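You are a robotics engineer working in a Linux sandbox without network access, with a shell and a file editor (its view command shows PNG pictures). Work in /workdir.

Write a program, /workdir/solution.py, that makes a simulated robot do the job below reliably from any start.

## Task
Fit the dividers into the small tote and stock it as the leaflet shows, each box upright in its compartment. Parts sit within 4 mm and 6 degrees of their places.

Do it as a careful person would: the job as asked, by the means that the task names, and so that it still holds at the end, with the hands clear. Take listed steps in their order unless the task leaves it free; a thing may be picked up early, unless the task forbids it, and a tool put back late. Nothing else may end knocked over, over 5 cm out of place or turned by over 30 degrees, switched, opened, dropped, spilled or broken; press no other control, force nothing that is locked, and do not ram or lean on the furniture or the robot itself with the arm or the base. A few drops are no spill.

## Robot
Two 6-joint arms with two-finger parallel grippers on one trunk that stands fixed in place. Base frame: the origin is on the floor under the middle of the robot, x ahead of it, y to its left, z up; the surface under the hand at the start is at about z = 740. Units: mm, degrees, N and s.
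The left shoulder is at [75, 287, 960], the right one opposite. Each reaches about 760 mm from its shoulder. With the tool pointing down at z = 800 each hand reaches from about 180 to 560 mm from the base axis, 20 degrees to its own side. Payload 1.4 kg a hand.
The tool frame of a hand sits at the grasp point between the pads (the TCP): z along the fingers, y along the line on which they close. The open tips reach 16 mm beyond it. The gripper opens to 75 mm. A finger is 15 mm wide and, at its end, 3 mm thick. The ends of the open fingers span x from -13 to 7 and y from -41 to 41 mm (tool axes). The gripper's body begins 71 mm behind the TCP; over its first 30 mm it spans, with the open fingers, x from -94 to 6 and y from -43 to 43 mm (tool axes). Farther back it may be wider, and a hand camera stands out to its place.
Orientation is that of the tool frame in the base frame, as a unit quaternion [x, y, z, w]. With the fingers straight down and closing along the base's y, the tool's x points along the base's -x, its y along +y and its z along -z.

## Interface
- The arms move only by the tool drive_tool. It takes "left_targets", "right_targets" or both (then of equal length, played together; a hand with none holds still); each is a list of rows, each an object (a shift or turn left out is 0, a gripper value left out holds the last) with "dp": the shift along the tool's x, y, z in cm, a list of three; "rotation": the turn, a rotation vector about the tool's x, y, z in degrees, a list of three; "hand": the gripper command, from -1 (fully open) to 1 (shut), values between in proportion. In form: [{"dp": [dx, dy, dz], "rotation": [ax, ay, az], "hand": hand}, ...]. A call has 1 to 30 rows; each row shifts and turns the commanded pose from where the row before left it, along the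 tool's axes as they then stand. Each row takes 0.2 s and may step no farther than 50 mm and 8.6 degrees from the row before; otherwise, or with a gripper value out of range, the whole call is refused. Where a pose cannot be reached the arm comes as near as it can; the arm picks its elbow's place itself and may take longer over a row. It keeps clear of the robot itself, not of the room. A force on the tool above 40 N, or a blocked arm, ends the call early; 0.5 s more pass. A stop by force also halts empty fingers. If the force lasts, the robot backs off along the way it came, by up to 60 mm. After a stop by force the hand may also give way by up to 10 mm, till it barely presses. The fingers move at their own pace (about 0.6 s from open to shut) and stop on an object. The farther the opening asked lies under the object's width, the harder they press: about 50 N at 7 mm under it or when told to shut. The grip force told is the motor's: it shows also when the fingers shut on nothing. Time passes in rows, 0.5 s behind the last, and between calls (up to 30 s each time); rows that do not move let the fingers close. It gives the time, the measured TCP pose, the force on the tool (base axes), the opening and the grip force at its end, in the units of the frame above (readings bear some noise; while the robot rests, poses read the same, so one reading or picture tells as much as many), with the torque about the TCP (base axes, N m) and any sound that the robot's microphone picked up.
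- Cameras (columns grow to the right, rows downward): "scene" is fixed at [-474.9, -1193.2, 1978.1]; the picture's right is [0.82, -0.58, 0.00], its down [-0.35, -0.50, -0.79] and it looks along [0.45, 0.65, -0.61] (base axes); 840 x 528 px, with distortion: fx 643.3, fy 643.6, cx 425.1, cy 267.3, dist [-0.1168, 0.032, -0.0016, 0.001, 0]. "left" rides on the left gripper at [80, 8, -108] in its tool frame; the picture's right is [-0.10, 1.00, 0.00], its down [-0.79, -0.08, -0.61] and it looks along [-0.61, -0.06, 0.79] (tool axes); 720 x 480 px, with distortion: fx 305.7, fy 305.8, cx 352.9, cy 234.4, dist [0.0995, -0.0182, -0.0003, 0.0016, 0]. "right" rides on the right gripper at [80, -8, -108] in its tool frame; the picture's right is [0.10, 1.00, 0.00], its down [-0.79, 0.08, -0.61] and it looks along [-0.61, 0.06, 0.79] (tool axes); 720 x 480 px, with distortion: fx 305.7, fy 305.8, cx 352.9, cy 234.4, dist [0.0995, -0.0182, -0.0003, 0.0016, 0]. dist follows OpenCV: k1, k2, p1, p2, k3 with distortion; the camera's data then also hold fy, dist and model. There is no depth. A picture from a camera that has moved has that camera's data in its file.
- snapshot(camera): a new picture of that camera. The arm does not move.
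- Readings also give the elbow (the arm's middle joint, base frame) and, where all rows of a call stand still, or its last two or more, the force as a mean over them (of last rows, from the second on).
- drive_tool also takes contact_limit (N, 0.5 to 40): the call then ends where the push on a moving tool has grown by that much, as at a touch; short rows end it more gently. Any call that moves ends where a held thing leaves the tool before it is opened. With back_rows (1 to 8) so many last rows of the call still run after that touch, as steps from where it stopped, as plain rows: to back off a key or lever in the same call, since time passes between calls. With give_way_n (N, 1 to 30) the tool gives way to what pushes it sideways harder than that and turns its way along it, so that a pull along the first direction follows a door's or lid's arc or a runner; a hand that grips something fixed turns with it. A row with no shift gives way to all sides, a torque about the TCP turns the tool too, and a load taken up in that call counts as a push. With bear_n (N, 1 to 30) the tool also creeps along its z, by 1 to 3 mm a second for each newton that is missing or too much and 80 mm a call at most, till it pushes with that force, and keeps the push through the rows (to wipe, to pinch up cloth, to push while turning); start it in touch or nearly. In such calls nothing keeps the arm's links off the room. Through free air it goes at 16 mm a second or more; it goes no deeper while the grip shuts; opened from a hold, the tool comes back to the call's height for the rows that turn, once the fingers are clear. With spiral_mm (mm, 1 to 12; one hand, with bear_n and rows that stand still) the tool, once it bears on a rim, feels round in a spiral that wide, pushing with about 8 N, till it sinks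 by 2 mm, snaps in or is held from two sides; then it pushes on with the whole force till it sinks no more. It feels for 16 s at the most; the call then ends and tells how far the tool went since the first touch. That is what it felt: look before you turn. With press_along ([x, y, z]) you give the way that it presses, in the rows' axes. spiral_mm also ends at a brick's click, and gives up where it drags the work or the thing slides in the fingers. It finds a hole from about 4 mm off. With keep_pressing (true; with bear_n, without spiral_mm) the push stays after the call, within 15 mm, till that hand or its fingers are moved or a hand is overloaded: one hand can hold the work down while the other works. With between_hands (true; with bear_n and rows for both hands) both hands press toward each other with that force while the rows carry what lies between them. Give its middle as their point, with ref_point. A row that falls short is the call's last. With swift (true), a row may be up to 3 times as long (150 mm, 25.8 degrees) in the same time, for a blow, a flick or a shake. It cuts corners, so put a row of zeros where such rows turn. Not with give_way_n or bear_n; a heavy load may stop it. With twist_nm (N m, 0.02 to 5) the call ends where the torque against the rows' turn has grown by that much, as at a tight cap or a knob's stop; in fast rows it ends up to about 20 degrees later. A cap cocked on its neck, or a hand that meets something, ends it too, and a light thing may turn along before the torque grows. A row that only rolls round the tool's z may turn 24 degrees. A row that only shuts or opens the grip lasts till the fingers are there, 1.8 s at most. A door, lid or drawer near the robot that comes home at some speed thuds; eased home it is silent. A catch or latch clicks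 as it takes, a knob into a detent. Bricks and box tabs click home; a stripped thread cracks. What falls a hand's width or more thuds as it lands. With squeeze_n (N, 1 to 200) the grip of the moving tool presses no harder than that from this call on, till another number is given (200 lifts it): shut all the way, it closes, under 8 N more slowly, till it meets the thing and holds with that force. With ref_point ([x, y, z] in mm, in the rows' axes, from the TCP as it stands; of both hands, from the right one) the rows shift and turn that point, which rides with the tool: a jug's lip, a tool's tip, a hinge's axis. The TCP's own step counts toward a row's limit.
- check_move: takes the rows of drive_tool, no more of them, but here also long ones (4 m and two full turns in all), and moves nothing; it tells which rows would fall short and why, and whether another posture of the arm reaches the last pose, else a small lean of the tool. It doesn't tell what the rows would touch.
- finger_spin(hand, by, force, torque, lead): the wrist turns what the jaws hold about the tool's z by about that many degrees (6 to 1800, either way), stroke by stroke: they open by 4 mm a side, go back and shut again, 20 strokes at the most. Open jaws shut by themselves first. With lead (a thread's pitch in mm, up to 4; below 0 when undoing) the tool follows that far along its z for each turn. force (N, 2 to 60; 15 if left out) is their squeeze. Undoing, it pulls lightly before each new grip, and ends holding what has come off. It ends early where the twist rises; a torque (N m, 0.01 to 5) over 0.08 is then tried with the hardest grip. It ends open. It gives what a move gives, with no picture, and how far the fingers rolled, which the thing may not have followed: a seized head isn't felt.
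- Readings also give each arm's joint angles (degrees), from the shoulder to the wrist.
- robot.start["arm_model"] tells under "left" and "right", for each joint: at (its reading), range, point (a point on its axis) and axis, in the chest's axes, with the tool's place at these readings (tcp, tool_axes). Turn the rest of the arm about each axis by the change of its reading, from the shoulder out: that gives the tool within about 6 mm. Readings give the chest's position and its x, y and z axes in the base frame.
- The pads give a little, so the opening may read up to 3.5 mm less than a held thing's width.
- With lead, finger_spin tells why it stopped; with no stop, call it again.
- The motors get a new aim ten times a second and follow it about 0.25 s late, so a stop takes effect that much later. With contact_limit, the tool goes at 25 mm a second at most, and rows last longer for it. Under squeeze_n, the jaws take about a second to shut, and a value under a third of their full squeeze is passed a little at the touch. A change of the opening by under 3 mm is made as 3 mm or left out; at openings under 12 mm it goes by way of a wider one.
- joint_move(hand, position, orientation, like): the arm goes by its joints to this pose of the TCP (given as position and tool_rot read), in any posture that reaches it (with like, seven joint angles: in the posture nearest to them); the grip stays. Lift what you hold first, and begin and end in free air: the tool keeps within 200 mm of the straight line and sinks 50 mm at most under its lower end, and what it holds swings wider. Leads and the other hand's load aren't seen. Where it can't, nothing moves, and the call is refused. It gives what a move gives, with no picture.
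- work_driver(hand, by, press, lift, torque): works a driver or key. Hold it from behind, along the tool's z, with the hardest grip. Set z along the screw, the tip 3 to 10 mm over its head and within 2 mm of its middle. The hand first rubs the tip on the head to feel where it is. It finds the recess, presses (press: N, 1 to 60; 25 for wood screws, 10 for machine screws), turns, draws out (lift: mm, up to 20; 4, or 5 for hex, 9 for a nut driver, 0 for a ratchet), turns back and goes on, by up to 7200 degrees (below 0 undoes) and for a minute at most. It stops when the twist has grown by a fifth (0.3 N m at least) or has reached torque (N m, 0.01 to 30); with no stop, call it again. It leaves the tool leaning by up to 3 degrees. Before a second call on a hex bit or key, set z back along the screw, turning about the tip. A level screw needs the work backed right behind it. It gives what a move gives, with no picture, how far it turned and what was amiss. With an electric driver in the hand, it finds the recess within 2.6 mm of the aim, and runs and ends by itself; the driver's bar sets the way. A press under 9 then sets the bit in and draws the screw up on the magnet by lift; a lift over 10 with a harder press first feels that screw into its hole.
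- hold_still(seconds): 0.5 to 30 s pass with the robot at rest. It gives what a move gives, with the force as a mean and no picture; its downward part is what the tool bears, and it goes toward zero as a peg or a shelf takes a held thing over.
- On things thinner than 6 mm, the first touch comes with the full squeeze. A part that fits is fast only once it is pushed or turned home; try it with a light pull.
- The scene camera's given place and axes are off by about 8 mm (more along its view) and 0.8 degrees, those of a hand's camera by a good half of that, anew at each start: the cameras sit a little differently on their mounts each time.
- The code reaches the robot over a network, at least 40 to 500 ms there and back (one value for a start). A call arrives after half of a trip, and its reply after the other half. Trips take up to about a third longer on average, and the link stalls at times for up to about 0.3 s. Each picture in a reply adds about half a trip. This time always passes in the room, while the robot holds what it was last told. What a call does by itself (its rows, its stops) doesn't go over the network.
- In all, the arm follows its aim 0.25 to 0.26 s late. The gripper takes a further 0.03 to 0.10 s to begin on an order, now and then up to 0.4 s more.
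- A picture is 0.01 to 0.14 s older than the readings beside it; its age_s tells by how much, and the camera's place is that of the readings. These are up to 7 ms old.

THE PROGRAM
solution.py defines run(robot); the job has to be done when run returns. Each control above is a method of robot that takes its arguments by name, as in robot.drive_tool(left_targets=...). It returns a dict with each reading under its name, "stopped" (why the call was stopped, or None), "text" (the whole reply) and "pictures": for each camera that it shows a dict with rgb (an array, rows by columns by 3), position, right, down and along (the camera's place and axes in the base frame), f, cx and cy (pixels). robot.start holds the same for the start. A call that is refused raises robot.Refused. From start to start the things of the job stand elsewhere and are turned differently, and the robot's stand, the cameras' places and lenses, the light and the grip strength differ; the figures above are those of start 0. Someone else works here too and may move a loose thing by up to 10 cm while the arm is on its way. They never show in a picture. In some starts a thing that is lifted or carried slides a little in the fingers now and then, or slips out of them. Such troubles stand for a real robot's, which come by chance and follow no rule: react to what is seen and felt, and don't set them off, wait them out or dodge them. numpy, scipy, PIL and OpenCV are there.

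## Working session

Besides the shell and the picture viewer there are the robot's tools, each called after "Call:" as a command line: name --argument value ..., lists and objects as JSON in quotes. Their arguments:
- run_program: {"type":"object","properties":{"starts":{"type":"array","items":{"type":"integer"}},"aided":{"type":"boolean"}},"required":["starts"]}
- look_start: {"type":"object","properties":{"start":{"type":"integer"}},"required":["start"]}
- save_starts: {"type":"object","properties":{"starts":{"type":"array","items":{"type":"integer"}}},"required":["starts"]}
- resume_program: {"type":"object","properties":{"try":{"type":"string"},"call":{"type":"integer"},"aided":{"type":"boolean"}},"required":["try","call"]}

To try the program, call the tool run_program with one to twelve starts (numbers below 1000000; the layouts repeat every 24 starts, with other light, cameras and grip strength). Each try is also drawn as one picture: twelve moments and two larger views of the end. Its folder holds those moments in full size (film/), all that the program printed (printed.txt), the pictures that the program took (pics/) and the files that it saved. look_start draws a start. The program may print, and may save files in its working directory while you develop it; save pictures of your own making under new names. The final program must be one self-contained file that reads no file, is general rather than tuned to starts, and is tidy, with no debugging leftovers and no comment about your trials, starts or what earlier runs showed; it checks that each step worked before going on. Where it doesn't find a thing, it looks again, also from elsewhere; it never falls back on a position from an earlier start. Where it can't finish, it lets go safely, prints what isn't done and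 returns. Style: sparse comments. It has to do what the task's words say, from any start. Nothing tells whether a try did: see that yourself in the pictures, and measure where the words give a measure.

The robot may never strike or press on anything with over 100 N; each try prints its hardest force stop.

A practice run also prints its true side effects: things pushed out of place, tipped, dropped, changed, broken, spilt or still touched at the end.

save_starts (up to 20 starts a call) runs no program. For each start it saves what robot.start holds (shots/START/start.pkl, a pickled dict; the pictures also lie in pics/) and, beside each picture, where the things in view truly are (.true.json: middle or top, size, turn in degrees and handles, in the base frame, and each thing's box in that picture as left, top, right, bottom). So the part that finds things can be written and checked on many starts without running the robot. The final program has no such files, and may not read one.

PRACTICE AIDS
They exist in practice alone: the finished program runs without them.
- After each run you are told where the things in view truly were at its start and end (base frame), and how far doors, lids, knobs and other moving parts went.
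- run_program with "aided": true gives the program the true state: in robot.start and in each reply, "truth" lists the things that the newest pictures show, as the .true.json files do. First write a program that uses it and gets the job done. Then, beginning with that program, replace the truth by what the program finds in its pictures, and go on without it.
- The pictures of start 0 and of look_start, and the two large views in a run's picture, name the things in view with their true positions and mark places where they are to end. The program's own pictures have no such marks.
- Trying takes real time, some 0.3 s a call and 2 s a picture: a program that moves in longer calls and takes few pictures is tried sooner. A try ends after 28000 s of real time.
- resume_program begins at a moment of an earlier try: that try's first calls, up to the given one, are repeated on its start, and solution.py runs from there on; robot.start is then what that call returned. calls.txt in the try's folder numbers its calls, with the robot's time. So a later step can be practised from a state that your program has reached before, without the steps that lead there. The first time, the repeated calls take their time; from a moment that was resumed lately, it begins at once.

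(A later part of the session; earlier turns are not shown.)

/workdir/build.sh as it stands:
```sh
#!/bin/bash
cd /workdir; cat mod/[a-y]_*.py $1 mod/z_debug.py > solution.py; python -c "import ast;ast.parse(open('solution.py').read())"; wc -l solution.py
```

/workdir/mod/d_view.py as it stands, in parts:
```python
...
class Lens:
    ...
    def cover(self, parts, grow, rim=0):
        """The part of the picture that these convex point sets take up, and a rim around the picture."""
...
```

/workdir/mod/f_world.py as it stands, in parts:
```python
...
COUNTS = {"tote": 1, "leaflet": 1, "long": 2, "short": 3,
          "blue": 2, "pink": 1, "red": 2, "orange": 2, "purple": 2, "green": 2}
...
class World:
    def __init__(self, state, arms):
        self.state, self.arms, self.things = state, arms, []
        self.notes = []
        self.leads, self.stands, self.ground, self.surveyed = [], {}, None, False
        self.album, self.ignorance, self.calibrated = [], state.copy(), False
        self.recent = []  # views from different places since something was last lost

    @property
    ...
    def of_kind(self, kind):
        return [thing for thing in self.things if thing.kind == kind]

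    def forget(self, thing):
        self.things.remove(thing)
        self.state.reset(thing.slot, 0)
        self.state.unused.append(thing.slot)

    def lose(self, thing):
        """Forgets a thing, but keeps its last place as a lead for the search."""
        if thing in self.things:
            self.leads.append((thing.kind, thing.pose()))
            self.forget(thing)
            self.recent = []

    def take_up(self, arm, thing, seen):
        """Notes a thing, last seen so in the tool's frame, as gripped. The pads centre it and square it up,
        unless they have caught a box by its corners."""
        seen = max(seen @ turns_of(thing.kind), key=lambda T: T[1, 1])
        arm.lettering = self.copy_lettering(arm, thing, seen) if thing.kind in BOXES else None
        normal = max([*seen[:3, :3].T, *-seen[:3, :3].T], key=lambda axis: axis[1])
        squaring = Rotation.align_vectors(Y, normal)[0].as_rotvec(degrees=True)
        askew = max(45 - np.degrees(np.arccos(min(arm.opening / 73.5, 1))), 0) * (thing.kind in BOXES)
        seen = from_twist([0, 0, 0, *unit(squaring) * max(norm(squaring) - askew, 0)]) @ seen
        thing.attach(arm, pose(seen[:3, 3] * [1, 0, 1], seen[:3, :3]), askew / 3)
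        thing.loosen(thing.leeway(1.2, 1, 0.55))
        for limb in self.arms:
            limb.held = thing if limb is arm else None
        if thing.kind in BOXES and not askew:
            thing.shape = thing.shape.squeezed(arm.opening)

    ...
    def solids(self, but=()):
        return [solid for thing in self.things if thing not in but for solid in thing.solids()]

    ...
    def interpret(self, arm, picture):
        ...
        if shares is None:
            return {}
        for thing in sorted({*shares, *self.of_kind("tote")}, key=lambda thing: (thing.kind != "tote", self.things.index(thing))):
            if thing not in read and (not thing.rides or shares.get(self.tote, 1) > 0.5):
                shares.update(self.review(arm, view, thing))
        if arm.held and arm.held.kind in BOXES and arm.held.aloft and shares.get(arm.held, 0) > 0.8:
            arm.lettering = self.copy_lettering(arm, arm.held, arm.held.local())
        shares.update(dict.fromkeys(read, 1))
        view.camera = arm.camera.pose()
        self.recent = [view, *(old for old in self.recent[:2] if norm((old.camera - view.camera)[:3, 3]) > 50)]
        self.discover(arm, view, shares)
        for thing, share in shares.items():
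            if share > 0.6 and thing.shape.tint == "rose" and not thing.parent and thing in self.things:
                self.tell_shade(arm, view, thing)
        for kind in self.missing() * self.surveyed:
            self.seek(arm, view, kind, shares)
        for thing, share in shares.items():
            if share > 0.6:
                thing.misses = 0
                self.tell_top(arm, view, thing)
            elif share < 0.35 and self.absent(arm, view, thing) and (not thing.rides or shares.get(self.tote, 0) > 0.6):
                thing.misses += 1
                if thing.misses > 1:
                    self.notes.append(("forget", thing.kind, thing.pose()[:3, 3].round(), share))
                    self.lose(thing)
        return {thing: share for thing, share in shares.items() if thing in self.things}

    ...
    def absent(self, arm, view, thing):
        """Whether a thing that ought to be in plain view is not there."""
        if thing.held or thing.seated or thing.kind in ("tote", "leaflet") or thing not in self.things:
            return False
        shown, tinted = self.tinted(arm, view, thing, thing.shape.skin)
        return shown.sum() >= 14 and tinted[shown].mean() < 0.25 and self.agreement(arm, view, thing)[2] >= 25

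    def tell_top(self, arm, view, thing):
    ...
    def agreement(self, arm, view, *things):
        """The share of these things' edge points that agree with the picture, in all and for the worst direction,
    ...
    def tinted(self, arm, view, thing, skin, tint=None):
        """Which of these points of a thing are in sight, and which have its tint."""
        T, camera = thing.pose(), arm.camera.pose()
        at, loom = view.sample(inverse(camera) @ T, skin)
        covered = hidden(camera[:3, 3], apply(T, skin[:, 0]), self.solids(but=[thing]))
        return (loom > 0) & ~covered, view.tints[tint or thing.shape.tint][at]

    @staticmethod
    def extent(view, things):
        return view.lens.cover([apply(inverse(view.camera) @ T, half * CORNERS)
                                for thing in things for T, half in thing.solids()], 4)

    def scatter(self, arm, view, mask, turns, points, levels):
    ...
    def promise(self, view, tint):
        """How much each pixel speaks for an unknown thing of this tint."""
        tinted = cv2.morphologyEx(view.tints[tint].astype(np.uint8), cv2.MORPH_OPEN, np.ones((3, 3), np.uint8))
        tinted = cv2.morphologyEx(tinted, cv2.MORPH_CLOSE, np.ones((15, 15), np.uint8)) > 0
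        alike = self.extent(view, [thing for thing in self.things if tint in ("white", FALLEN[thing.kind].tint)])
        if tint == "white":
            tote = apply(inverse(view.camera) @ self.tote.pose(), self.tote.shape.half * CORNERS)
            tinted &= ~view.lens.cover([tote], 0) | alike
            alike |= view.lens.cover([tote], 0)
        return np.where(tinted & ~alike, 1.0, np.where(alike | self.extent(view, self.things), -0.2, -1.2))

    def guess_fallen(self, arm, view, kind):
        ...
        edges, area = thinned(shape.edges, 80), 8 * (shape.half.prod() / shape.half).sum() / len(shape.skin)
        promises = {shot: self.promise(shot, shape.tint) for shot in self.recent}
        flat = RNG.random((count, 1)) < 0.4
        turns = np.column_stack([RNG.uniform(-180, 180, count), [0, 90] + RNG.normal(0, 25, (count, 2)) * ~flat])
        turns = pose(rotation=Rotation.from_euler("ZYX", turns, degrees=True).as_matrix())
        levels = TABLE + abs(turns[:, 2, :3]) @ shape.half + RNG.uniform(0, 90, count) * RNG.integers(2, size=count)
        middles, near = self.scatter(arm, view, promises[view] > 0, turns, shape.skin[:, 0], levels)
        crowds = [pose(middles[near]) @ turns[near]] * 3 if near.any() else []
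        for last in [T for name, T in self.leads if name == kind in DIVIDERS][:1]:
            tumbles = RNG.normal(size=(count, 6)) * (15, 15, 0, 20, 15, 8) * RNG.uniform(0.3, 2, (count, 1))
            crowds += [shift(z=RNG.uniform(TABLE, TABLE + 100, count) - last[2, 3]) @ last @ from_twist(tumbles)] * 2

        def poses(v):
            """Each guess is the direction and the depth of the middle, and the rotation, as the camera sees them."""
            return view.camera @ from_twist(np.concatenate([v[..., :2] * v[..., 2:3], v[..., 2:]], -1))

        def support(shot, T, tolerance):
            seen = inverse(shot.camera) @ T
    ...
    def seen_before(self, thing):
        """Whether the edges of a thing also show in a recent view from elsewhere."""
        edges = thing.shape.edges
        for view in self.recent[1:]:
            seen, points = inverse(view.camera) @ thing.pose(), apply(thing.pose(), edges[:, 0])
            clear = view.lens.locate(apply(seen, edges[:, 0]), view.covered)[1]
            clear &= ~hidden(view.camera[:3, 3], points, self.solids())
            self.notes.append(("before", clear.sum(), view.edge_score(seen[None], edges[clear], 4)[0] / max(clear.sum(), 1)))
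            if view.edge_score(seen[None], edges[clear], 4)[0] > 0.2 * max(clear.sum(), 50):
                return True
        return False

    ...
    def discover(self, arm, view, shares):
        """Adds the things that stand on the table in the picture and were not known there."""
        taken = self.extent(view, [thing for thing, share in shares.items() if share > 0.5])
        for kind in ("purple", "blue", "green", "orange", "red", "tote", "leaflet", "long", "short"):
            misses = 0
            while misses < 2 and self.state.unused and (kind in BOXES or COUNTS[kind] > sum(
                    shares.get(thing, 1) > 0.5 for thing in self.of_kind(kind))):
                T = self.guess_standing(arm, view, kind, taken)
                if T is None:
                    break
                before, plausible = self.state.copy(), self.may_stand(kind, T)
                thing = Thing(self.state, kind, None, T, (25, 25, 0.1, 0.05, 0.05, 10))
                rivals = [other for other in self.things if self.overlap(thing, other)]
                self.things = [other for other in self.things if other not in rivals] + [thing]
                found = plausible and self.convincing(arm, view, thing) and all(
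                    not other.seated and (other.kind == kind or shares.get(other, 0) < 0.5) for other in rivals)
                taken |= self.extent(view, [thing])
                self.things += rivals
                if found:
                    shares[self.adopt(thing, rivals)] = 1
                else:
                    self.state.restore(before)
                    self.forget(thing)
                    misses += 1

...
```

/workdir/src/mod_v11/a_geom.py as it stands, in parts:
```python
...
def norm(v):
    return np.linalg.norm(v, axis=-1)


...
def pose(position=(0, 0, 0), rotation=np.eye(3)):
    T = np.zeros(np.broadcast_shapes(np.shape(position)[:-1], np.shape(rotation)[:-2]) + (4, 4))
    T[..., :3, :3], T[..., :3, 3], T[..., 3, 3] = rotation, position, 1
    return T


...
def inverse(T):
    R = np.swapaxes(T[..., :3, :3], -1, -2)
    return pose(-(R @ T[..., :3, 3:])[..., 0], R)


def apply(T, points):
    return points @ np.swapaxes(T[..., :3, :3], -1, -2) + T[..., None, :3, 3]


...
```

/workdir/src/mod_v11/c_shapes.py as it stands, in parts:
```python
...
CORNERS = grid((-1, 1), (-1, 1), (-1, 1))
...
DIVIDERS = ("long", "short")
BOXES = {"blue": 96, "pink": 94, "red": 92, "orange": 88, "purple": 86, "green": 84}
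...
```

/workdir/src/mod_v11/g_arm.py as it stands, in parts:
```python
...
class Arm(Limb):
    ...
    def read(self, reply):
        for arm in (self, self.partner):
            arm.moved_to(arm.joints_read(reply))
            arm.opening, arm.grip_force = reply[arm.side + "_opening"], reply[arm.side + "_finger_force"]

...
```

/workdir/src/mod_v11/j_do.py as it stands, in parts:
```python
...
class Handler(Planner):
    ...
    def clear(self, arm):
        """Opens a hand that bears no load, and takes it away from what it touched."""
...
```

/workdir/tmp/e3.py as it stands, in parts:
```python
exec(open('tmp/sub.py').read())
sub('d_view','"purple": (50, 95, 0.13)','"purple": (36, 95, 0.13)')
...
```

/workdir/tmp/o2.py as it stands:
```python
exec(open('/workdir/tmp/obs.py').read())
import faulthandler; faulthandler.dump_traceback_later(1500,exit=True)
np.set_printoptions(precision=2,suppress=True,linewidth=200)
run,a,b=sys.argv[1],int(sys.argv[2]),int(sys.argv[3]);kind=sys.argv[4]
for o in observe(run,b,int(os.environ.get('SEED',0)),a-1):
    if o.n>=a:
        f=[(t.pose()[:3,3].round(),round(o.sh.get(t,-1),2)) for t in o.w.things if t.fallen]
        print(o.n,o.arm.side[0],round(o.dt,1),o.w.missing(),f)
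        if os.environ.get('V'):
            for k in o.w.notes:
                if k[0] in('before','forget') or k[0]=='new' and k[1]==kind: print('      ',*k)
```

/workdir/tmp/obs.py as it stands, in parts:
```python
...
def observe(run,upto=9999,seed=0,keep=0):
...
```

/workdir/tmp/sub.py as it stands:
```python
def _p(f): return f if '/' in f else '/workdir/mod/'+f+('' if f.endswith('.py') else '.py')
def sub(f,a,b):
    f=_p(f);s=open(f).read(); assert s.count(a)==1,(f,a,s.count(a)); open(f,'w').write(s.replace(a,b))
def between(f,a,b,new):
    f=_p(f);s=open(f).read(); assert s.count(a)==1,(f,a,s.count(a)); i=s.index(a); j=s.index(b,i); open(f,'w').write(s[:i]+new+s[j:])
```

```bash
cd /workdir && kill 11969; cat > tmp/o3.py <<'E'
exec(open('/workdir/tmp/obs.py').read())
import signal,traceback
def h(sig,fr):
    print(time.process_time(),[(f.name,f.lineno) for f in traceback.extract_stack(fr)][2:],flush=True); signal.alarm(40)
signal.signal(signal.SIGALRM,h);signal.alarm(40)
for o in observe('026_start0',22,0,20): print(o.n,round(o.dt,1),flush=True)
E
timeout 450 python tmp/o3.py 2>&1 | cut -c1-260
```

```text
40.237416569 [('see', 19), ('see', 814), ('interpret', 837), ('discover', 1211), ('guess_standing', 1134), ('climb', 442), ('score', 1130), ('edge_score', 404), ('locate', 357), ('_all', 66)]
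79.936108939 [('see', 19), ('see', 814), ('interpret', 837), ('discover', 1218), ('convincing', 1271), ('agreement', 952), ('in_sight', 1004), ('pose', 497), ('pose', 634), ('frames', 631), ('errors', 624), ('gravity_torques', 163), ('apply', 64), ('swapaxes',
119.826618288 [('see', 19), ('see', 814), ('interpret', 837), ('discover', 1211), ('guess_standing', 1134), ('climb', 442), ('score', 1130), ('edge_score', 404), ('locate', 357), ('_all', 66)]
1 130.3
2 2.9
3 2.0
4 1.8
5 0.7
6 1.4
7 0.8
8 2.0
9 0.3
159.413018025 [('see', 20), ('calibrate', 875), ('leaf_through', 862), ('interpret', 837), ('discover', 1211), ('guess_standing', 1134), ('climb', 442), ('score', 1130), ('edge_score', 404), ('locate', 357), ('_all', 72)]
199.192625162 [('see', 20), ('calibrate', 875), ('leaf_through', 862), ('interpret', 837), ('discover', 1211), ('guess_standing', 1134), ('climb', 442), ('score', 1130), ('edge_score', 404), ('locate', 357), ('_all', 66)]
238.954606888 [('see', 20), ('calibrate', 875), ('leaf_through', 862), ('interpret', 837), ('discover', 1218), ('convincing', 1270), ('track', 1069), ('relative', 1020), ('jacobian', 500), ('jacobian', 639), ('gravity_torques', 159), ('link_frames', 114), ('tu
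278.916922412 [('see', 20), ('calibrate', 875), ('leaf_through', 862), ('interpret', 837), ('discover', 1211), ('guess_standing', 1134), ('climb', 442), ('score', 1130), ('edge_score', 405), ('apply', 63)]
318.902934099 [('see', 20), ('calibrate', 875), ('leaf_through', 862), ('interpret', 837), ('discover', 1211), ('guess_standing', 1134), ('climb', 442), ('score', 1129), ('sample', 414), ('norm', 22)]
358.887333911 [('see', 20), ('calibrate', 875), ('leaf_through', 862), ('interpret', 837), ('discover', 1211), ('guess_standing', 1134), ('climb', 442), ('score', 1130), ('edge_score', 407)]
398.652599772 [('see', 20), ('calibrate', 875), ('leaf_through', 862), ('interpret', 837), ('discover', 1211), ('guess_standing', 1134), ('climb', 442), ('score', 1130), ('edge_score', 403), ('pixels', 334)]
438.055337458 [('see', 20), ('calibrate', 875), ('leaf_through', 862), ('interpret', 837), ('discover', 1211), ('guess_standing', 1134), ('climb', 442), ('score', 1130), ('edge_score', 401), ('_sum', 49)]
```

```bash
cd /workdir && cat > tmp/e.py <<'E'
exec(open('tmp/sub.py').read())
sub('f_world','''    def extent(view, things):
        return view.lens.cover([apply(inverse(view.camera) @ T, half * CORNERS)
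                                for thing in things for T, half in thing.solids()], 4)
''','''    def extent(lens, camera, things):
        return lens.cover([apply(inverse(camera) @ T, half * CORNERS) for thing in things for T, half in thing.solids()], 4)
''')
sub('f_world','''taken = self.extent(view, [thing for''','''taken = self.extent(arm.lens, arm.camera.pose(), [thing for''')
sub('f_world','''taken |= self.extent(view, [thing])''','''taken |= self.extent(arm.lens, arm.camera.pose(), [thing])''')
sub('f_world','''alike = self.extent(view, [thing''','''alike = self.extent(view.lens, view.camera, [thing''')
sub('f_world','''alike | self.extent(view, self.things)''','''alike | self.extent(view.lens, view.camera, self.things)''')
sub('f_world','''        view.camera = arm.camera.pose()
        self.recent = [view, *(old for old in self.recent[:2] if norm((old.camera - view.camera)[:3, 3]) > 50)]
        self.discover(arm, view, shares)
''','''        self.discover(arm, view, shares)
        view.camera = arm.camera.pose()
        self.recent = [view, *(old for old in self.recent[:2] if norm((old.camera - view.camera)[:3, 3]) > 50)]
''')
sub('f_world','''            misses = 0
            while misses < 2 and self.state.unused and (kind in BOXES or COUNTS[kind] > sum(
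                    shares.get(thing, 1) > 0.5 for thing in self.of_kind(kind))):
''','''            tries = 2
            while tries > 0 and self.state.unused and (kind in BOXES or COUNTS[kind] > sum(
                    shares.get(thing, 1) > 0.5 for thing in self.of_kind(kind))):
''')
sub('f_world','''                    self.forget(thing)
                    misses += 1
''','''                    self.forget(thing)
                tries -= 0.2 if found else 1
''')
E
python tmp/e.py; (V=1 timeout 500 python -u tmp/o2.py 026_start0 21 28 long > tmp/o_a.txt 2>&1 &  V=1 timeout 500 python -u tmp/o2.py 026_start3 66 74 short > tmp/o_b.txt 2>&1; wait); cat tmp/o_a.txt tmp/o_b.txt | grep -v "0\.[0-5][0-9]* [0-9.]* [0-9.]* False" | cut -c1-150
```

```text
21 r 2.8 ['long'] []
       new long [208. -19. 776.] 0.72 0.67 78.0 False
       new long [488. -36. 774.] 0.79 0.79 88.0 False
       new long [230. -29. 790.] 0.77 0.58 79.0 False
       new long [229. -11. 790.] 0.61 0.42 87.0 False
22 r 3.9 ['long'] []
       new long [201. -22. 776.] 0.82 0.8 103.0 False
       new long [204. -19. 779.] 0.85 0.84 104.0 False
       new long [206. -25. 780.] 0.83 0.82 101.0 False
23 l 5.0 ['long'] []
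       new long [ 494. -115.  820.] 0.95 0.96 133.0 False
       new long [ 493. -127.  827.] 0.95 0.95 127.0 False
       new long [210. -18. 783.] 0 0 0 False
       new long [208. -19. 782.] 0 0 0 False
24 r 4.6 ['long'] []
       new long [487. -37. 774.] 0.61 0.61 95.0 False
       new long [487. -79. 811.] 0.7 0.29 137.0 False
       new long [481. -64. 886.] 0.65 0.59 54.0 False
       new long [213. -21. 787.] 0 0 0 False
       new long [213. -21. 787.] 0 0 0 False
25 r 5.2 ['long'] []
       new long [203. -15. 776.] 0.64 0.05 187.0 False
       new long [212. -24. 855.] 0.72 0.7 156.0 False
       new long [211. -27. 852.] 0.7 0.7 155.0 False
       new long [201. -17. 776.] 0.97 0.95 187.0 False
       new long [199. -24. 777.] 0.96 0.96 180.0 False
26 r 3.8 ['long'] [(array([200., -20., 777.]), 1)]
       new long [202. -18. 776.] 0.6 0.19 187.0 False
       new long [200. -20. 777.] 0.74 0.7 187.0 False
       new long [200. -20. 777.] 0.74 0.7 187.0 True
       before 185 0.41579132080078124
27 l 4.6 ['long'] [(array([200., -20., 777.]), -1)]
       new long [493. -31. 778.] 0.87 0.08 170.0 False
       new long [199. -20. 777.] 0 0 0 False
       new long [200. -18. 777.] 0 0 0 False
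28 l 4.2 ['long'] [(array([200., -19., 777.]), -1)]
       new long [487. -37. 774.] 0 0 0 False
       new long [421. -37. 774.] 0 0 0 False
       new long [605. 547. 831.] 0.63 0.52 136.0 False
       new long [631. -22. 766.] 0 0 0 False
       new long [639. -33. 750.] 0 0 0 False
       new long [190. -44. 799.] 0 0 0 False
       new long [195. -35. 802.] 0 0 0 False
66 r 2.0 ['short'] []
       new short [443. 279. 805.] 0 0 0 False
67 r 4.0 ['short'] []
       new short [ 171. -318.  759.] 0.6 0.18 71.0 False
       new short [509. 235. 796.] 0 0 0 False
68 r 2.4 [] [(array([559., -48., 846.]), 1)]
       new short [536. -23. 875.] 0.85 0.82 139.0 False
       new short [631.  48. 792.] 0.78 0.71 121.0 False
       new short [631.  48. 792.] 0.78 0.71 121.0 True
       before 26 -0.1884624591240516
       new short [559. -48. 846.] 0.81 0.68 137.0 False
       new short [559. -48. 846.] 0.81 0.68 137.0 True
       before 44 0.24075798554853958
69 r 1.7 [] [(array([559., -48., 846.]), np.float64(0.37))]
70 r 1.8 [] [(array([559., -48., 846.]), np.float64(0.22))]
71 r 1.3 [] [(array([559., -48., 846.]), np.float64(0.11))]
72 l 0.6 [] [(array([559., -48., 846.]), -1)]
73 l 0.9 [] [(array([559., -48., 846.]), np.float64(0.04))]
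       new short [156. 183. 776.] 0.77 0.11 29.0 False
74 l 1.5 ['short'] []
       new short [729.  88. 776.] 0 0 0 False
       forget short [559. -48. 846.] 0.17543859649122806
```

```bash
cd /workdir && cat > tmp/e.py <<'E'
exec(open('tmp/sub.py').read())
sub('f_world','''        self.recent = []  # views from different places since something was last lost
''','''        self.recent, self.dropped = [], {}  # views since something was last lost; where things left the fingers
''')
sub('f_world','''            self.leads.append((thing.kind, thing.pose()))
            self.forget(thing)
            self.recent = []
''','''            self.leads.append((thing.kind, thing.pose()))
            if thing.held or thing.fallen:
                self.dropped.setdefault(thing.kind, thing.pose())
            self.forget(thing)
            self.recent = []
''')
sub('f_world','''        for last in [T for name, T in self.leads if name == kind in DIVIDERS][:1]:
''','''        if kind in DIVIDERS and kind in self.dropped:
            last = self.dropped[kind]
''')
sub('f_world','''        for limb in self.arms:
            limb.held = thing if limb is arm else None
''','''        self.dropped.pop(thing.kind, None)
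        for limb in self.arms:
            limb.held = thing if limb is arm else None
''')
sub('f_world','> 0.2 * max(clear.sum(), 50):','> 0.25 * max(clear.sum(), 60):')
sub('tmp/obs.py',"n=keep\n","n=keep;w.__dict__.setdefault('dropped',{})\n")
E
python tmp/e.py; ls tmp/cache;  (V=1 timeout 500 python -u tmp/o2.py 026_start0 21 26 long > tmp/o_a.txt 2>&1 &  V=1 timeout 500 python -u tmp/o2.py 026_start3 66 74 short > tmp/o_b.txt 2>&1; wait); cat tmp/o_a.txt tmp/o_b.txt | grep -v " 0 0 0 False" | cut -c1-150
```

```text
026_start0_20.pkl
026_start15_14.pkl
026_start3_65.pkl
21 r 3.0 ['long'] []
       new long [201. -21. 776.] 0.89 0.67 75.0 False
       new long [488. -36. 774.] 0.79 0.79 88.0 False
       new long [421. -37. 774.] 0.02 0.02 122.0 False
       new long [245. 101. 812.] 0.59 0.3 89.0 False
       new long [214.  49. 804.] 0.8 0.78 112.0 False
       new long [211.  52. 802.] 0.82 0.73 71.0 False
       new long [555. -42. 815.] 0.97 0.97 109.0 False
       new long [558. -46. 808.] 1.0 1.0 103.0 False
22 r 3.3 ['long'] [(array([487., -44., 811.]), 1)]
       new long [200. -27. 776.] 0.77 0.12 102.0 False
       new long [487. -37. 774.] 0.42 0.42 119.0 False
       new long [421. -37. 774.] 0.03 0.03 135.0 False
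       new long [184.  -5. 761.] 0.5 0.11 120.0 False
       new long [170. -19. 753.] 0.48 0.0 116.0 False
       new long [170. -20. 753.] 0.44 0.0 111.0 False
       new long [487. -44. 811.] 0.95 0.79 143.0 False
       new long [487. -44. 811.] 0.95 0.79 143.0 True
       before 108 0.2519477031849049
23 l 2.6 ['long'] [(array([487., -42., 807.]), np.float64(0.96))]
       new long [487. -37. 774.] 0.12 0.12 117.0 False
       new long [421. -38. 774.] 0.01 0.01 97.0 False
       new long [487. -40. 807.] 0.95 0.82 187.0 False
       new long [487. -39. 807.] 0.96 0.94 180.0 False
24 r 2.5 ['long'] [(array([487., -42., 807.]), np.float64(0.95))]
       new long [487. -37. 774.] 0.52 0.52 64.0 False
       new long [421. -37. 774.] 0.0 0.0 123.0 False
       new long [487. -42. 809.] 0.95 0.88 105.0 False
       new long [487. -39. 804.] 0.94 0.83 105.0 False
25 r 5.2 ['long'] [(array([487., -41., 807.]), np.float64(1.0))]
       new long [202. -19. 776.] 0.65 0.15 186.0 False
       new long [487. -37. 774.] 0.15 0.16 26.0 False
       new long [421. -37. 774.] 0.05 0.03 62.0 False
       new long [219. -11. 888.] 0.75 0.73 137.0 False
       new long [217. -17. 895.] 0.78 0.76 117.0 False
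       new long [593.  72. 821.] 0.91 0.93 19.0 False
       new long [487. -35. 805.] 0.9 1.0 21.0 False
       new long [487. -42. 807.] 1.0 1.0 36.0 False
26 r 4.5 ['long'] [(array([487., -41., 807.]), np.float64(0.96))]
       new long [202. -19. 776.] 0.62 0.52 188.0 False
       new long [487. -37. 774.] 0.26 0.24 50.0 False
       new long [421. -37. 774.] 0.1 0.1 82.0 False
       new long [239. -58. 849.] 0.39 0.17 162.0 False
       new long [245.  -4. 859.] 0.76 0.7 128.0 False
       new long [239. -57. 848.] 0.37 0.17 162.0 False
       new long [487. -42. 807.] 0.99 0.99 92.0 False
       new long [488. -41. 806.] 0.97 0.96 89.0 False
66 r 2.2 ['short'] []
       new short [ 485. -113.  774.] 0.44 0.48 80.0 False
       new short [468. -41. 774.] 0.04 0.05 88.0 False
       new short [451.  32. 774.] 0.05 0.05 91.0 False
       new short [ 464. -190.  910.] 0.24 0.08 85.0 False
       new short [ 579. -254.  899.] 0.57 0.17 111.0 False
       new short [ 444. -190.  915.] 0.28 0.25 82.0 False
       new short [ 485. -112.  814.] 0.94 0.93 99.0 False
       new short [ 475. -115.  818.] 0.97 0.96 101.0 False
67 r 3.6 [] [(array([ 484., -112.,  815.]), 1)]
       new short [ 485. -113.  774.] 0.13 0.11 123.0 False
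       new short [468. -41. 774.] 0.05 0.04 108.0 False
       new short [451.  32. 774.] 0.07 0.08 124.0 False
       new short [ 164. -301.  750.] 0.61 0.11 70.0 False
       new short [ 165. -302.  750.] 0.54 0.22 69.0 False
       new short [ 167. -293.  755.] 0.51 0.1 72.0 False
       new short [ 484. -112.  815.] 0.92 0.89 134.0 False
       new short [ 484. -112.  815.] 0.92 0.89 134.0 True
       before 110 0.37071387551047585
68 r 0.7 [] [(array([ 484., -113.,  815.]), np.float64(0.92))]
69 r 1.2 [] [(array([ 484., -112.,  815.]), np.float64(0.9))]
70 r 1.1 [] [(array([ 484., -113.,  815.]), np.float64(0.9))]
71 r 0.7 [] [(array([ 484., -113.,  815.]), np.float64(0.87))]
72 l 0.8 [] [(array([ 484., -113.,  815.]), np.float64(0.97))]
73 l 0.8 [] [(array([ 484., -113.,  815.]), np.float64(0.92))]
74 l 1.2 [] [(array([ 484., -113.,  815.]), np.float64(0.9))]
```

```bash
cd /workdir && cat > tmp/e.py <<'E'
exec(open('tmp/sub.py').read())
sub('f_world','''        shown, tinted = self.tinted(arm, view, thing, thing.shape.skin)
        return shown.sum() >= 14 and tinted[shown].mean() < 0.25 and self.agreement(arm, view, thing)[2] >= 25
''','''        (shown, tinted), count = self.tinted(arm, view, thing, thing.shape.skin), self.agreement(arm, view, thing)[2]
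        if thing.fallen and thing.kind in DIVIDERS and count >= 80:
            return True
        return shown.sum() >= 14 and tinted[shown].mean() < 0.25 and count >= 25
''')
E
python tmp/e.py; ./build.sh tmp/x_drop.py
```

```text
2471 solution.py
```

Call:
run_program --starts '[0,3,4,15,7,8,5,11]' --aided true

```text
start 0: the program ran to its end; ended at 1021 s after 329 calls; force stops 0; side effects: none; picture: runs/027_start0/film.png
truly, at the start (base frame, mm): small tote middle [454.0, -41.0, 775.0], turned 90.0 degrees; long divider middle [186.0, -32.0, 776.0], turned -91.0 degrees; long divider middle [230.0, -33.0, 776.0], turned -91.0 degrees; short divider middle [358.0, 251.0, 776.0], turned -82.0 degrees; short divider middle [401.0, 257.0, 776.0], turned -82.0 degrees; short divider middle [445.0, 263.0, 776.0], turned -82.0 degrees; candle bulb box middle [204.0, -234.0, 788.0], turned 155.0 degrees; candle bulb box middle [629.0, 240.0, 788.0], turned 171.0 degrees; gauze box middle [285.0, -278.0, 787.0], turned -3.0 degrees; loose tea box middle [294.0, -73.0, 786.0], turned -171.0 degrees; hand cream box middle [430.0, -327.0, 784.0], turned 92.0 degrees; ear plug box middle [549.0, -481.0, 783.0], turned 164.0 degrees; loose tea box middle [272.0, 449.0, 786.0], turned -160.0 degrees; hand cream box middle [389.0, -258.0, 784.0], turned -94.0 degrees; ear plug box middle [348.0, -418.0, 783.0], turned 125.0 degrees; small battery box middle [602.0, -359.0, 782.0], turned -41.0 degrees
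truly, at the end (base frame, mm): small tote middle [454.0, -41.0, 775.0], turned 90.0 degrees; long divider middle [421.0, -40.0, 774.0], turned -90.0 degrees; long divider middle [486.0, -40.0, 774.0], turned -90.0 degrees; short divider middle [454.0, -115.0, 774.0], turned 0.0 degrees; short divider middle [453.0, 34.0, 774.0], turned 0.0 degrees; short divider middle [454.0, -40.0, 774.0], turned 0.0 degrees; candle bulb box middle [204.0, -234.0, 788.0], turned 155.0 degrees; candle bulb box middle [629.0, 240.0, 788.0], turned 171.0 degrees; gauze box middle [285.0, -278.0, 787.0], turned -3.0 degrees; loose tea box middle [296.0, -72.0, 786.0], turned -173.0 degrees; hand cream box middle [430.0, -327.0, 784.0], turned 92.0 degrees; ear plug box middle [549.0, -481.0, 783.0], turned 164.0 degrees; loose tea box middle [272.0, 449.0, 786.0], turned -160.0 degrees; hand cream box middle [389.0, -258.0, 784.0], turned -94.0 degrees; ear plug box middle [348.0, -418.0, 783.0], turned 125.0 degrees; small battery box middle [602.0, -359.0, 782.0], turned -41.0 degrees
TESTDROP long over
test drop
Not in place: blue, blue, pink, red, orange, purple, red, orange, purple, green, green
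pictures 151 calls 329 sim 1020.9 real 1407

start 3: the program ran to its end; ended at 694 s after 250 calls; force stops 0; side effects: none; picture: runs/027_start3/film.png
truly, at the start (base frame, mm): small tote middle [467.0, -51.0, 775.0], turned -77.0 degrees; long divider middle [230.0, -91.0, 776.0], turned -79.0 degrees; long divider middle [273.0, -83.0, 776.0], turned -79.0 degrees; short divider middle [410.0, 251.0, 776.0], turned -89.0 degrees; short divider middle [454.0, 252.0, 776.0], turned -89.0 degrees; short divider middle [498.0, 253.0, 776.0], turned -89.0 degrees; candle bulb box middle [250.0, -335.0, 788.0], turned 117.0 degrees; candle bulb box middle [564.0, 211.0, 788.0], turned -107.0 degrees; gauze box middle [453.0, -553.0, 787.0], turned -13.0 degrees; loose tea box middle [301.0, -436.0, 786.0], turned -158.0 degrees; hand cream box middle [566.0, -445.0, 784.0], turned 20.0 degrees; ear plug box middle [292.0, -584.0, 783.0], turned 127.0 degrees; loose tea box middle [290.0, 237.0, 786.0], turned 61.0 degrees; hand cream box middle [489.0, -282.0, 784.0], turned -55.0 degrees; ear plug box middle [221.0, -429.0, 783.0], turned -168.0 degrees; small battery box middle [429.0, -439.0, 782.0], turned 133.0 degrees
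truly, at the end (base frame, mm): small tote middle [467.0, -51.0, 775.0], turned -77.0 degrees; long divider middle [499.0, -44.0, 774.0], turned -77.0 degrees; long divider middle [435.0, -58.0, 774.0], turned 103.0 degrees; short divider middle [483.0, -124.0, 774.0], turned -167.0 degrees; short divider middle [467.0, -51.0, 774.0], turned 13.0 degrees; short divider middle [452.0, 21.0, 774.0], turned -168.0 degrees; candle bulb box middle [250.0, -335.0, 788.0], turned 117.0 degrees; candle bulb box middle [564.0, 211.0, 788.0], turned -107.0 degrees; gauze box middle [453.0, -553.0, 787.0], turned -13.0 degrees; loose tea box middle [301.0, -436.0, 786.0], turned -158.0 degrees; hand cream box middle [566.0, -445.0, 784.0], turned 20.0 degrees; ear plug box middle [292.0, -584.0, 783.0], turned 127.0 degrees; loose tea box middle [290.0, 237.0, 786.0], turned 61.0 degrees; hand cream box middle [489.0, -282.0, 784.0], turned -55.0 degrees; ear plug box middle [221.0, -429.0, 783.0], turned -168.0 degrees; small battery box middle [429.0, -439.0, 782.0], turned 133.0 degrees
TESTDROP short over
test drop
Not in place: blue, blue, pink, red, orange, purple, red, orange, purple, green, green
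pictures 118 calls 250 sim 694.4 real 1093

start 4: the program ran to its end; ended at 895 s after 287 calls; force stops 0; side effects: none; picture: runs/027_start4/film.png
truly, at the start (base frame, mm): small tote middle [488.0, 36.0, 775.0], turned -81.0 degrees; long divider middle [245.0, 18.0, 776.0], turned -103.0 degrees; long divider middle [288.0, 8.0, 776.0], turned -103.0 degrees; short divider middle [371.0, 404.0, 776.0], turned -122.0 degrees; short divider middle [408.0, 381.0, 776.0], turned -122.0 degrees; short divider middle [445.0, 357.0, 776.0], turned -122.0 degrees; candle bulb box middle [565.0, -236.0, 788.0], turned -49.0 degrees; candle bulb box middle [283.0, 212.0, 788.0], turned -78.0 degrees; gauze box middle [402.0, -441.0, 787.0], turned -119.0 degrees; loose tea box middle [625.0, -347.0, 786.0], turned 84.0 degrees; hand cream box middle [291.0, -447.0, 784.0], turned 174.0 degrees; ear plug box middle [223.0, -296.0, 783.0], turned -162.0 degrees; loose tea box middle [610.0, 392.0, 786.0], turned 159.0 degrees; hand cream box middle [719.0, -222.0, 784.0], turned 112.0 degrees; ear plug box middle [348.0, -350.0, 783.0], turned -155.0 degrees; small battery box middle [429.0, -286.0, 782.0], turned -12.0 degrees
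truly, at the end (base frame, mm): small tote middle [489.0, 34.0, 775.0], turned -81.0 degrees; long divider middle [457.0, 30.0, 774.0], turned -81.0 degrees; long divider middle [522.0, 40.0, 774.0], turned -81.0 degrees; short divider middle [411.0, 401.0, 781.0], turned -120.0 degrees; short divider middle [432.0, 390.0, 776.0], turned -120.0 degrees; short divider middle [483.0, 396.0, 776.0], turned -120.0 degrees; candle bulb box middle [565.0, -236.0, 788.0], turned -49.0 degrees; candle bulb box middle [283.0, 212.0, 788.0], turned -78.0 degrees; gauze box middle [402.0, -441.0, 787.0], turned -119.0 degrees; loose tea box middle [625.0, -347.0, 786.0], turned 84.0 degrees; hand cream box middle [291.0, -447.0, 784.0], turned 174.0 degrees; ear plug box middle [223.0, -296.0, 783.0], turned -162.0 degrees; loose tea box middle [610.0, 392.0, 786.0], turned 159.0 degrees; hand cream box middle [719.0, -222.0, 784.0], turned 112.0 degrees; ear plug box middle [348.0, -350.0, 783.0], turned -155.0 degrees; small battery box middle [429.0, -286.0, 782.0], turned -12.0 degrees
TESTDROP short hoist
test drop
the short divider is not where it was
the short divider is not where it was
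the fingers do not get round the short divider
the fingers do not get round the short divider
the fingers do not get round the short divider
the short divider is not where it was
the fingers do not get round the short divider
Not in place: short, short, short, blue, blue, pink, red, orange, purple, red, orange, purple, green, green
pictures 111 calls 287 sim 894.8 real 1187

start 15: the program ran to its end; ended at 554 s after 180 calls; force stops 0; side effects: none; picture: runs/027_start15/film.png
truly, at the start (base frame, mm): small tote middle [438.0, -13.0, 775.0], turned -90.0 degrees; long divider middle [220.0, -61.0, 776.0], turned -85.0 degrees; long divider middle [263.0, -57.0, 776.0], turned -85.0 degrees; short divider middle [386.0, 317.0, 776.0], turned -103.0 degrees; short divider middle [429.0, 308.0, 776.0], turned -103.0 degrees; short divider middle [472.0, 298.0, 776.0], turned -103.0 degrees; candle bulb box middle [669.0, -474.0, 788.0], turned -154.0 degrees; candle bulb box middle [294.0, 206.0, 788.0], turned 117.0 degrees; gauze box middle [244.0, -257.0, 787.0], turned 152.0 degrees; loose tea box middle [340.0, -348.0, 786.0], turned -90.0 degrees; hand cream box middle [533.0, -228.0, 784.0], turned -154.0 degrees; ear plug box middle [445.0, -299.0, 783.0], turned 31.0 degrees; loose tea box middle [691.0, 249.0, 786.0], turned 29.0 degrees; hand cream box middle [625.0, -368.0, 784.0], turned -89.0 degrees; ear plug box middle [369.0, -452.0, 783.0], turned 77.0 degrees; small battery box middle [293.0, -538.0, 782.0], turned -144.0 degrees
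truly, at the end (base frame, mm): small tote middle [431.0, -41.0, 775.0], turned -84.0 degrees; long divider middle [217.0, -62.0, 776.0], turned -84.0 degrees; long divider middle [300.0, -65.0, 745.0], turned -84.0 degrees; short divider middle [386.0, 317.0, 776.0], turned -103.0 degrees; short divider middle [429.0, 308.0, 776.0], turned -103.0 degrees; short divider middle [472.0, 298.0, 776.0], turned -103.0 degrees; candle bulb box middle [669.0, -474.0, 788.0], turned -154.0 degrees; candle bulb box middle [294.0, 206.0, 788.0], turned 117.0 degrees; gauze box middle [244.0, -257.0, 787.0], turned 152.0 degrees; loose tea box middle [340.0, -348.0, 786.0], turned -90.0 degrees; hand cream box middle [533.0, -228.0, 784.0], turned -154.0 degrees; ear plug box middle [445.0, -299.0, 783.0], turned 31.0 degrees; loose tea box middle [691.0, 249.0, 786.0], turned 29.0 degrees; hand cream box middle [625.0, -368.0, 784.0], turned -89.0 degrees; ear plug box middle [369.0, -452.0, 783.0], turned 77.0 degrees; small battery box middle [293.0, -538.0, 782.0], turned -144.0 degrees
TESTDROP long hoist
test drop
the fingers do not get round the long divider
the fingers do not get round the long divider
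the fingers do not get round the long divider
the fingers do not get round the long divider
the long divider is not in the grip
the long divider is not in the grip
the long divider is not in the grip
Not in place: long, long, short, short, short, blue, blue, pink, red, orange, purple, red, orange, purple, green, green
pictures 59 calls 180 sim 554.0 real 870

start 7: the program ran to its end; ended at 864 s after 326 calls; force stops 0; side effects: none; picture: runs/027_start7/film.png
truly, at the start (base frame, mm): small tote middle [447.0, -132.0, 775.0], turned -92.0 degrees; long divider middle [238.0, -187.0, 776.0], turned -77.0 degrees; long divider middle [281.0, -177.0, 776.0], turned -77.0 degrees; short divider middle [468.0, 174.0, 776.0], turned -107.0 degrees; short divider middle [510.0, 161.0, 776.0], turned -107.0 degrees; short divider middle [552.0, 148.0, 776.0], turned -107.0 degrees; candle bulb box middle [339.0, -633.0, 788.0], turned 45.0 degrees; candle bulb box middle [260.0, 277.0, 788.0], turned -162.0 degrees; gauze box middle [405.0, -340.0, 787.0], turned -69.0 degrees; loose tea box middle [242.0, -429.0, 786.0], turned 35.0 degrees; hand cream box middle [697.0, -537.0, 784.0], turned 7.0 degrees; ear plug box middle [473.0, -535.0, 783.0], turned -95.0 degrees; loose tea box middle [355.0, 197.0, 786.0], turned -76.0 degrees; hand cream box middle [698.0, -456.0, 784.0], turned -103.0 degrees; ear plug box middle [514.0, -349.0, 783.0], turned 96.0 degrees; small battery box middle [392.0, -443.0, 782.0], turned 117.0 degrees
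truly, at the end (base frame, mm): small tote middle [447.0, -131.0, 775.0], turned -92.0 degrees; long divider middle [415.0, -131.0, 774.0], turned 87.0 degrees; long divider middle [480.0, -133.0, 774.0], turned -93.0 degrees; short divider middle [444.0, -206.0, 774.0], turned 178.0 degrees; short divider middle [447.0, -132.0, 774.0], turned 178.0 degrees; short divider middle [451.0, -58.0, 774.0], turned 178.0 degrees; candle bulb box middle [339.0, -633.0, 788.0], turned 45.0 degrees; candle bulb box middle [260.0, 277.0, 788.0], turned -162.0 degrees; gauze box middle [405.0, -340.0, 787.0], turned -69.0 degrees; loose tea box middle [242.0, -429.0, 786.0], turned 35.0 degrees; hand cream box middle [697.0, -537.0, 784.0], turned 7.0 degrees; ear plug box middle [473.0, -535.0, 783.0], turned -95.0 degrees; loose tea box middle [355.0, 197.0, 786.0], turned -76.0 degrees; hand cream box middle [698.0, -456.0, 784.0], turned -103.0 degrees; ear plug box middle [514.0, -349.0, 783.0], turned 96.0 degrees; small battery box middle [392.0, -443.0, 782.0], turned 117.0 degrees
TESTDROP short hoist
test drop
Not in place: blue, blue, pink, red, orange, purple, red, orange, purple, green, green
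pictures 152 calls 326 sim 864.1 real 1171

start 8: the program ran to its end; ended at 339 s after 121 calls; force stops 0; side effects: none; picture: runs/027_start8/film.png
truly, at the start (base frame, mm): small tote middle [575.0, 45.0, 775.0], turned -78.0 degrees; long divider middle [340.0, 16.0, 776.0], turned -96.0 degrees; long divider middle [384.0, 11.0, 776.0], turned -96.0 degrees; short divider middle [474.0, 342.0, 776.0], turned -93.0 degrees; short divider middle [518.0, 340.0, 776.0], turned -93.0 degrees; short divider middle [562.0, 338.0, 776.0], turned -93.0 degrees; candle bulb box middle [316.0, -274.0, 788.0], turned -165.0 degrees; candle bulb box middle [652.0, 377.0, 788.0], turned 176.0 degrees; gauze box middle [480.0, -265.0, 787.0], turned -157.0 degrees; loose tea box middle [340.0, -384.0, 786.0], turned -92.0 degrees; hand cream box middle [671.0, -185.0, 784.0], turned 143.0 degrees; ear plug box middle [570.0, -274.0, 783.0], turned 140.0 degrees; loose tea box middle [362.0, 255.0, 786.0], turned -74.0 degrees; hand cream box middle [686.0, -364.0, 784.0], turned -140.0 degrees; ear plug box middle [397.0, -189.0, 783.0], turned -108.0 degrees; small battery box middle [792.0, -348.0, 782.0], turned 179.0 degrees
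truly, at the end (base frame, mm): small tote middle [576.0, 44.0, 775.0], turned -78.0 degrees; long divider middle [544.0, 37.0, 774.0], turned -78.0 degrees; long divider middle [417.0, 13.0, 754.0], turned -92.0 degrees; short divider middle [474.0, 342.0, 776.0], turned -93.0 degrees; short divider middle [518.0, 340.0, 776.0], turned -93.0 degrees; short divider middle [562.0, 338.0, 776.0], turned -93.0 degrees; candle bulb box middle [316.0, -274.0, 788.0], turned -165.0 degrees; candle bulb box middle [652.0, 377.0, 788.0], turned 176.0 degrees; gauze box middle [480.0, -265.0, 787.0], turned -157.0 degrees; loose tea box middle [340.0, -384.0, 786.0], turned -92.0 degrees; hand cream box middle [671.0, -185.0, 784.0], turned 143.0 degrees; ear plug box middle [570.0, -274.0, 783.0], turned 140.0 degrees; loose tea box middle [362.0, 255.0, 786.0], turned -74.0 degrees; hand cream box middle [686.0, -364.0, 784.0], turned -140.0 degrees; ear plug box middle [397.0, -189.0, 783.0], turned -108.0 degrees; small battery box middle [792.0, -348.0, 782.0], turned 179.0 degrees
TESTDROP long hoist
test drop
right arm: right hand out of reach, approached as far as the arm can
right arm: right hand out of reach, approached as far as the arm can
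right arm: right hand out of reach, approached as far as the arm can
right arm: right hand out of reach, approached as far as the arm can
right arm: right hand out of reach, approached as far as the arm can
right arm: right hand out of reach, approached as far as the arm can
right arm: right hand out of reach, approached as far as the arm can
right arm: right hand out of reach, approached as far as the arm can
right arm: right hand out of reach, approached as far as the arm can
right arm: right hand out of reach, approached as far as the arm can
Not in place: long, short, short, short, blue, blue, pink, red, orange, purple, red, orange, purple, green, green
pictures 45 calls 121 sim 339.1 real 774

start 5: the program ran to its end; ended at 829 s after 325 calls; force stops 0; side effects: none; picture: runs/027_start5/film.png
truly, at the start (base frame, mm): small tote middle [455.0, 41.0, 775.0], turned 94.0 degrees; long divider middle [245.0, -16.0, 776.0], turned -80.0 degrees; long divider middle [288.0, -8.0, 776.0], turned -80.0 degrees; short divider middle [467.0, 337.0, 776.0], turned -68.0 degrees; short divider middle [507.0, 353.0, 776.0], turned -68.0 degrees; short divider middle [548.0, 370.0, 776.0], turned -68.0 degrees; candle bulb box middle [311.0, -328.0, 788.0], turned 28.0 degrees; candle bulb box middle [264.0, 224.0, 788.0], turned 147.0 degrees; gauze box middle [605.0, -380.0, 787.0], turned 44.0 degrees; loose tea box middle [244.0, -437.0, 786.0], turned 143.0 degrees; hand cream box middle [513.0, -208.0, 784.0], turned -117.0 degrees; ear plug box middle [426.0, -484.0, 783.0], turned 20.0 degrees; loose tea box middle [291.0, 365.0, 786.0], turned -119.0 degrees; hand cream box middle [419.0, -197.0, 784.0], turned 39.0 degrees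; ear plug box middle [419.0, -336.0, 783.0], turned 94.0 degrees; small battery box middle [635.0, -260.0, 782.0], turned -65.0 degrees
truly, at the end (base frame, mm): small tote middle [455.0, 41.0, 775.0], turned 94.0 degrees; long divider middle [487.0, 42.0, 774.0], turned -86.0 degrees; long divider middle [422.0, 38.0, 774.0], turned -86.0 degrees; short divider middle [460.0, -34.0, 774.0], turned 4.0 degrees; short divider middle [448.0, 114.0, 774.0], turned 4.0 degrees; short divider middle [455.0, 40.0, 774.0], turned 4.0 degrees; candle bulb box middle [311.0, -328.0, 788.0], turned 28.0 degrees; candle bulb box middle [264.0, 224.0, 788.0], turned 147.0 degrees; gauze box middle [605.0, -380.0, 787.0], turned 44.0 degrees; loose tea box middle [244.0, -437.0, 786.0], turned 143.0 degrees; hand cream box middle [513.0, -208.0, 784.0], turned -117.0 degrees; ear plug box middle [426.0, -484.0, 783.0], turned 20.0 degrees; loose tea box middle [291.0, 365.0, 786.0], turned -119.0 degrees; hand cream box middle [419.0, -197.0, 784.0], turned 39.0 degrees; ear plug box middle [419.0, -336.0, 783.0], turned 94.0 degrees; small battery box middle [635.0, -260.0, 782.0], turned -65.0 degrees
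TESTDROP long way
test drop
the fingers do not get round the long divider
Not in place: blue, blue, pink, red, orange, purple, red, orange, purple, green, green
pictures 153 calls 325 sim 829.0 real 1246

start 11: the program ran to its end; ended at 936 s after 339 calls; force stops 0; side effects: none; picture: runs/027_start11/film.png
truly, at the start (base frame, mm): small tote middle [515.0, -88.0, 775.0], turned -81.0 degrees; long divider middle [272.0, -15.0, 776.0], turned -89.0 degrees; long divider middle [316.0, -14.0, 776.0], turned -89.0 degrees; short divider middle [440.0, 244.0, 776.0], turned -98.0 degrees; short divider middle [484.0, 238.0, 776.0], turned -98.0 degrees; short divider middle [527.0, 232.0, 776.0], turned -98.0 degrees; candle bulb box middle [569.0, -582.0, 788.0], turned -27.0 degrees; candle bulb box middle [596.0, 266.0, 788.0], turned 92.0 degrees; gauze box middle [782.0, -327.0, 787.0], turned -71.0 degrees; loose tea box middle [448.0, -302.0, 786.0], turned 97.0 degrees; hand cream box middle [581.0, -311.0, 784.0], turned -40.0 degrees; ear plug box middle [362.0, -463.0, 783.0], turned 21.0 degrees; loose tea box middle [344.0, 242.0, 786.0], turned -86.0 degrees; hand cream box middle [318.0, -378.0, 784.0], turned -121.0 degrees; ear plug box middle [559.0, -413.0, 783.0], turned 16.0 degrees; small battery box middle [737.0, -438.0, 782.0], turned 16.0 degrees
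truly, at the end (base frame, mm): small tote middle [516.0, -89.0, 775.0], turned -81.0 degrees; long divider middle [484.0, -94.0, 774.0], turned 99.0 degrees; long divider middle [549.0, -84.0, 774.0], turned -81.0 degrees; short divider middle [528.0, -162.0, 774.0], turned -171.0 degrees; short divider middle [516.0, -89.0, 774.0], turned 9.0 degrees; short divider middle [504.0, -16.0, 774.0], turned -171.0 degrees; candle bulb box middle [569.0, -582.0, 788.0], turned -27.0 degrees; candle bulb box middle [596.0, 266.0, 788.0], turned 92.0 degrees; gauze box middle [782.0, -327.0, 787.0], turned -71.0 degrees; loose tea box middle [448.0, -302.0, 786.0], turned 97.0 degrees; hand cream box middle [581.0, -311.0, 784.0], turned -40.0 degrees; ear plug box middle [362.0, -463.0, 783.0], turned 21.0 degrees; loose tea box middle [344.0, 242.0, 786.0], turned -86.0 degrees; hand cream box middle [318.0, -378.0, 784.0], turned -121.0 degrees; ear plug box middle [559.0, -413.0, 783.0], turned 16.0 degrees; small battery box middle [737.0, -438.0, 782.0], turned 16.0 degrees
TESTDROP short way
test drop
Not in place: blue, blue, pink, red, orange, purple, red, orange, purple, green, green
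pictures 160 calls 339 sim 935.6 real 1242
```

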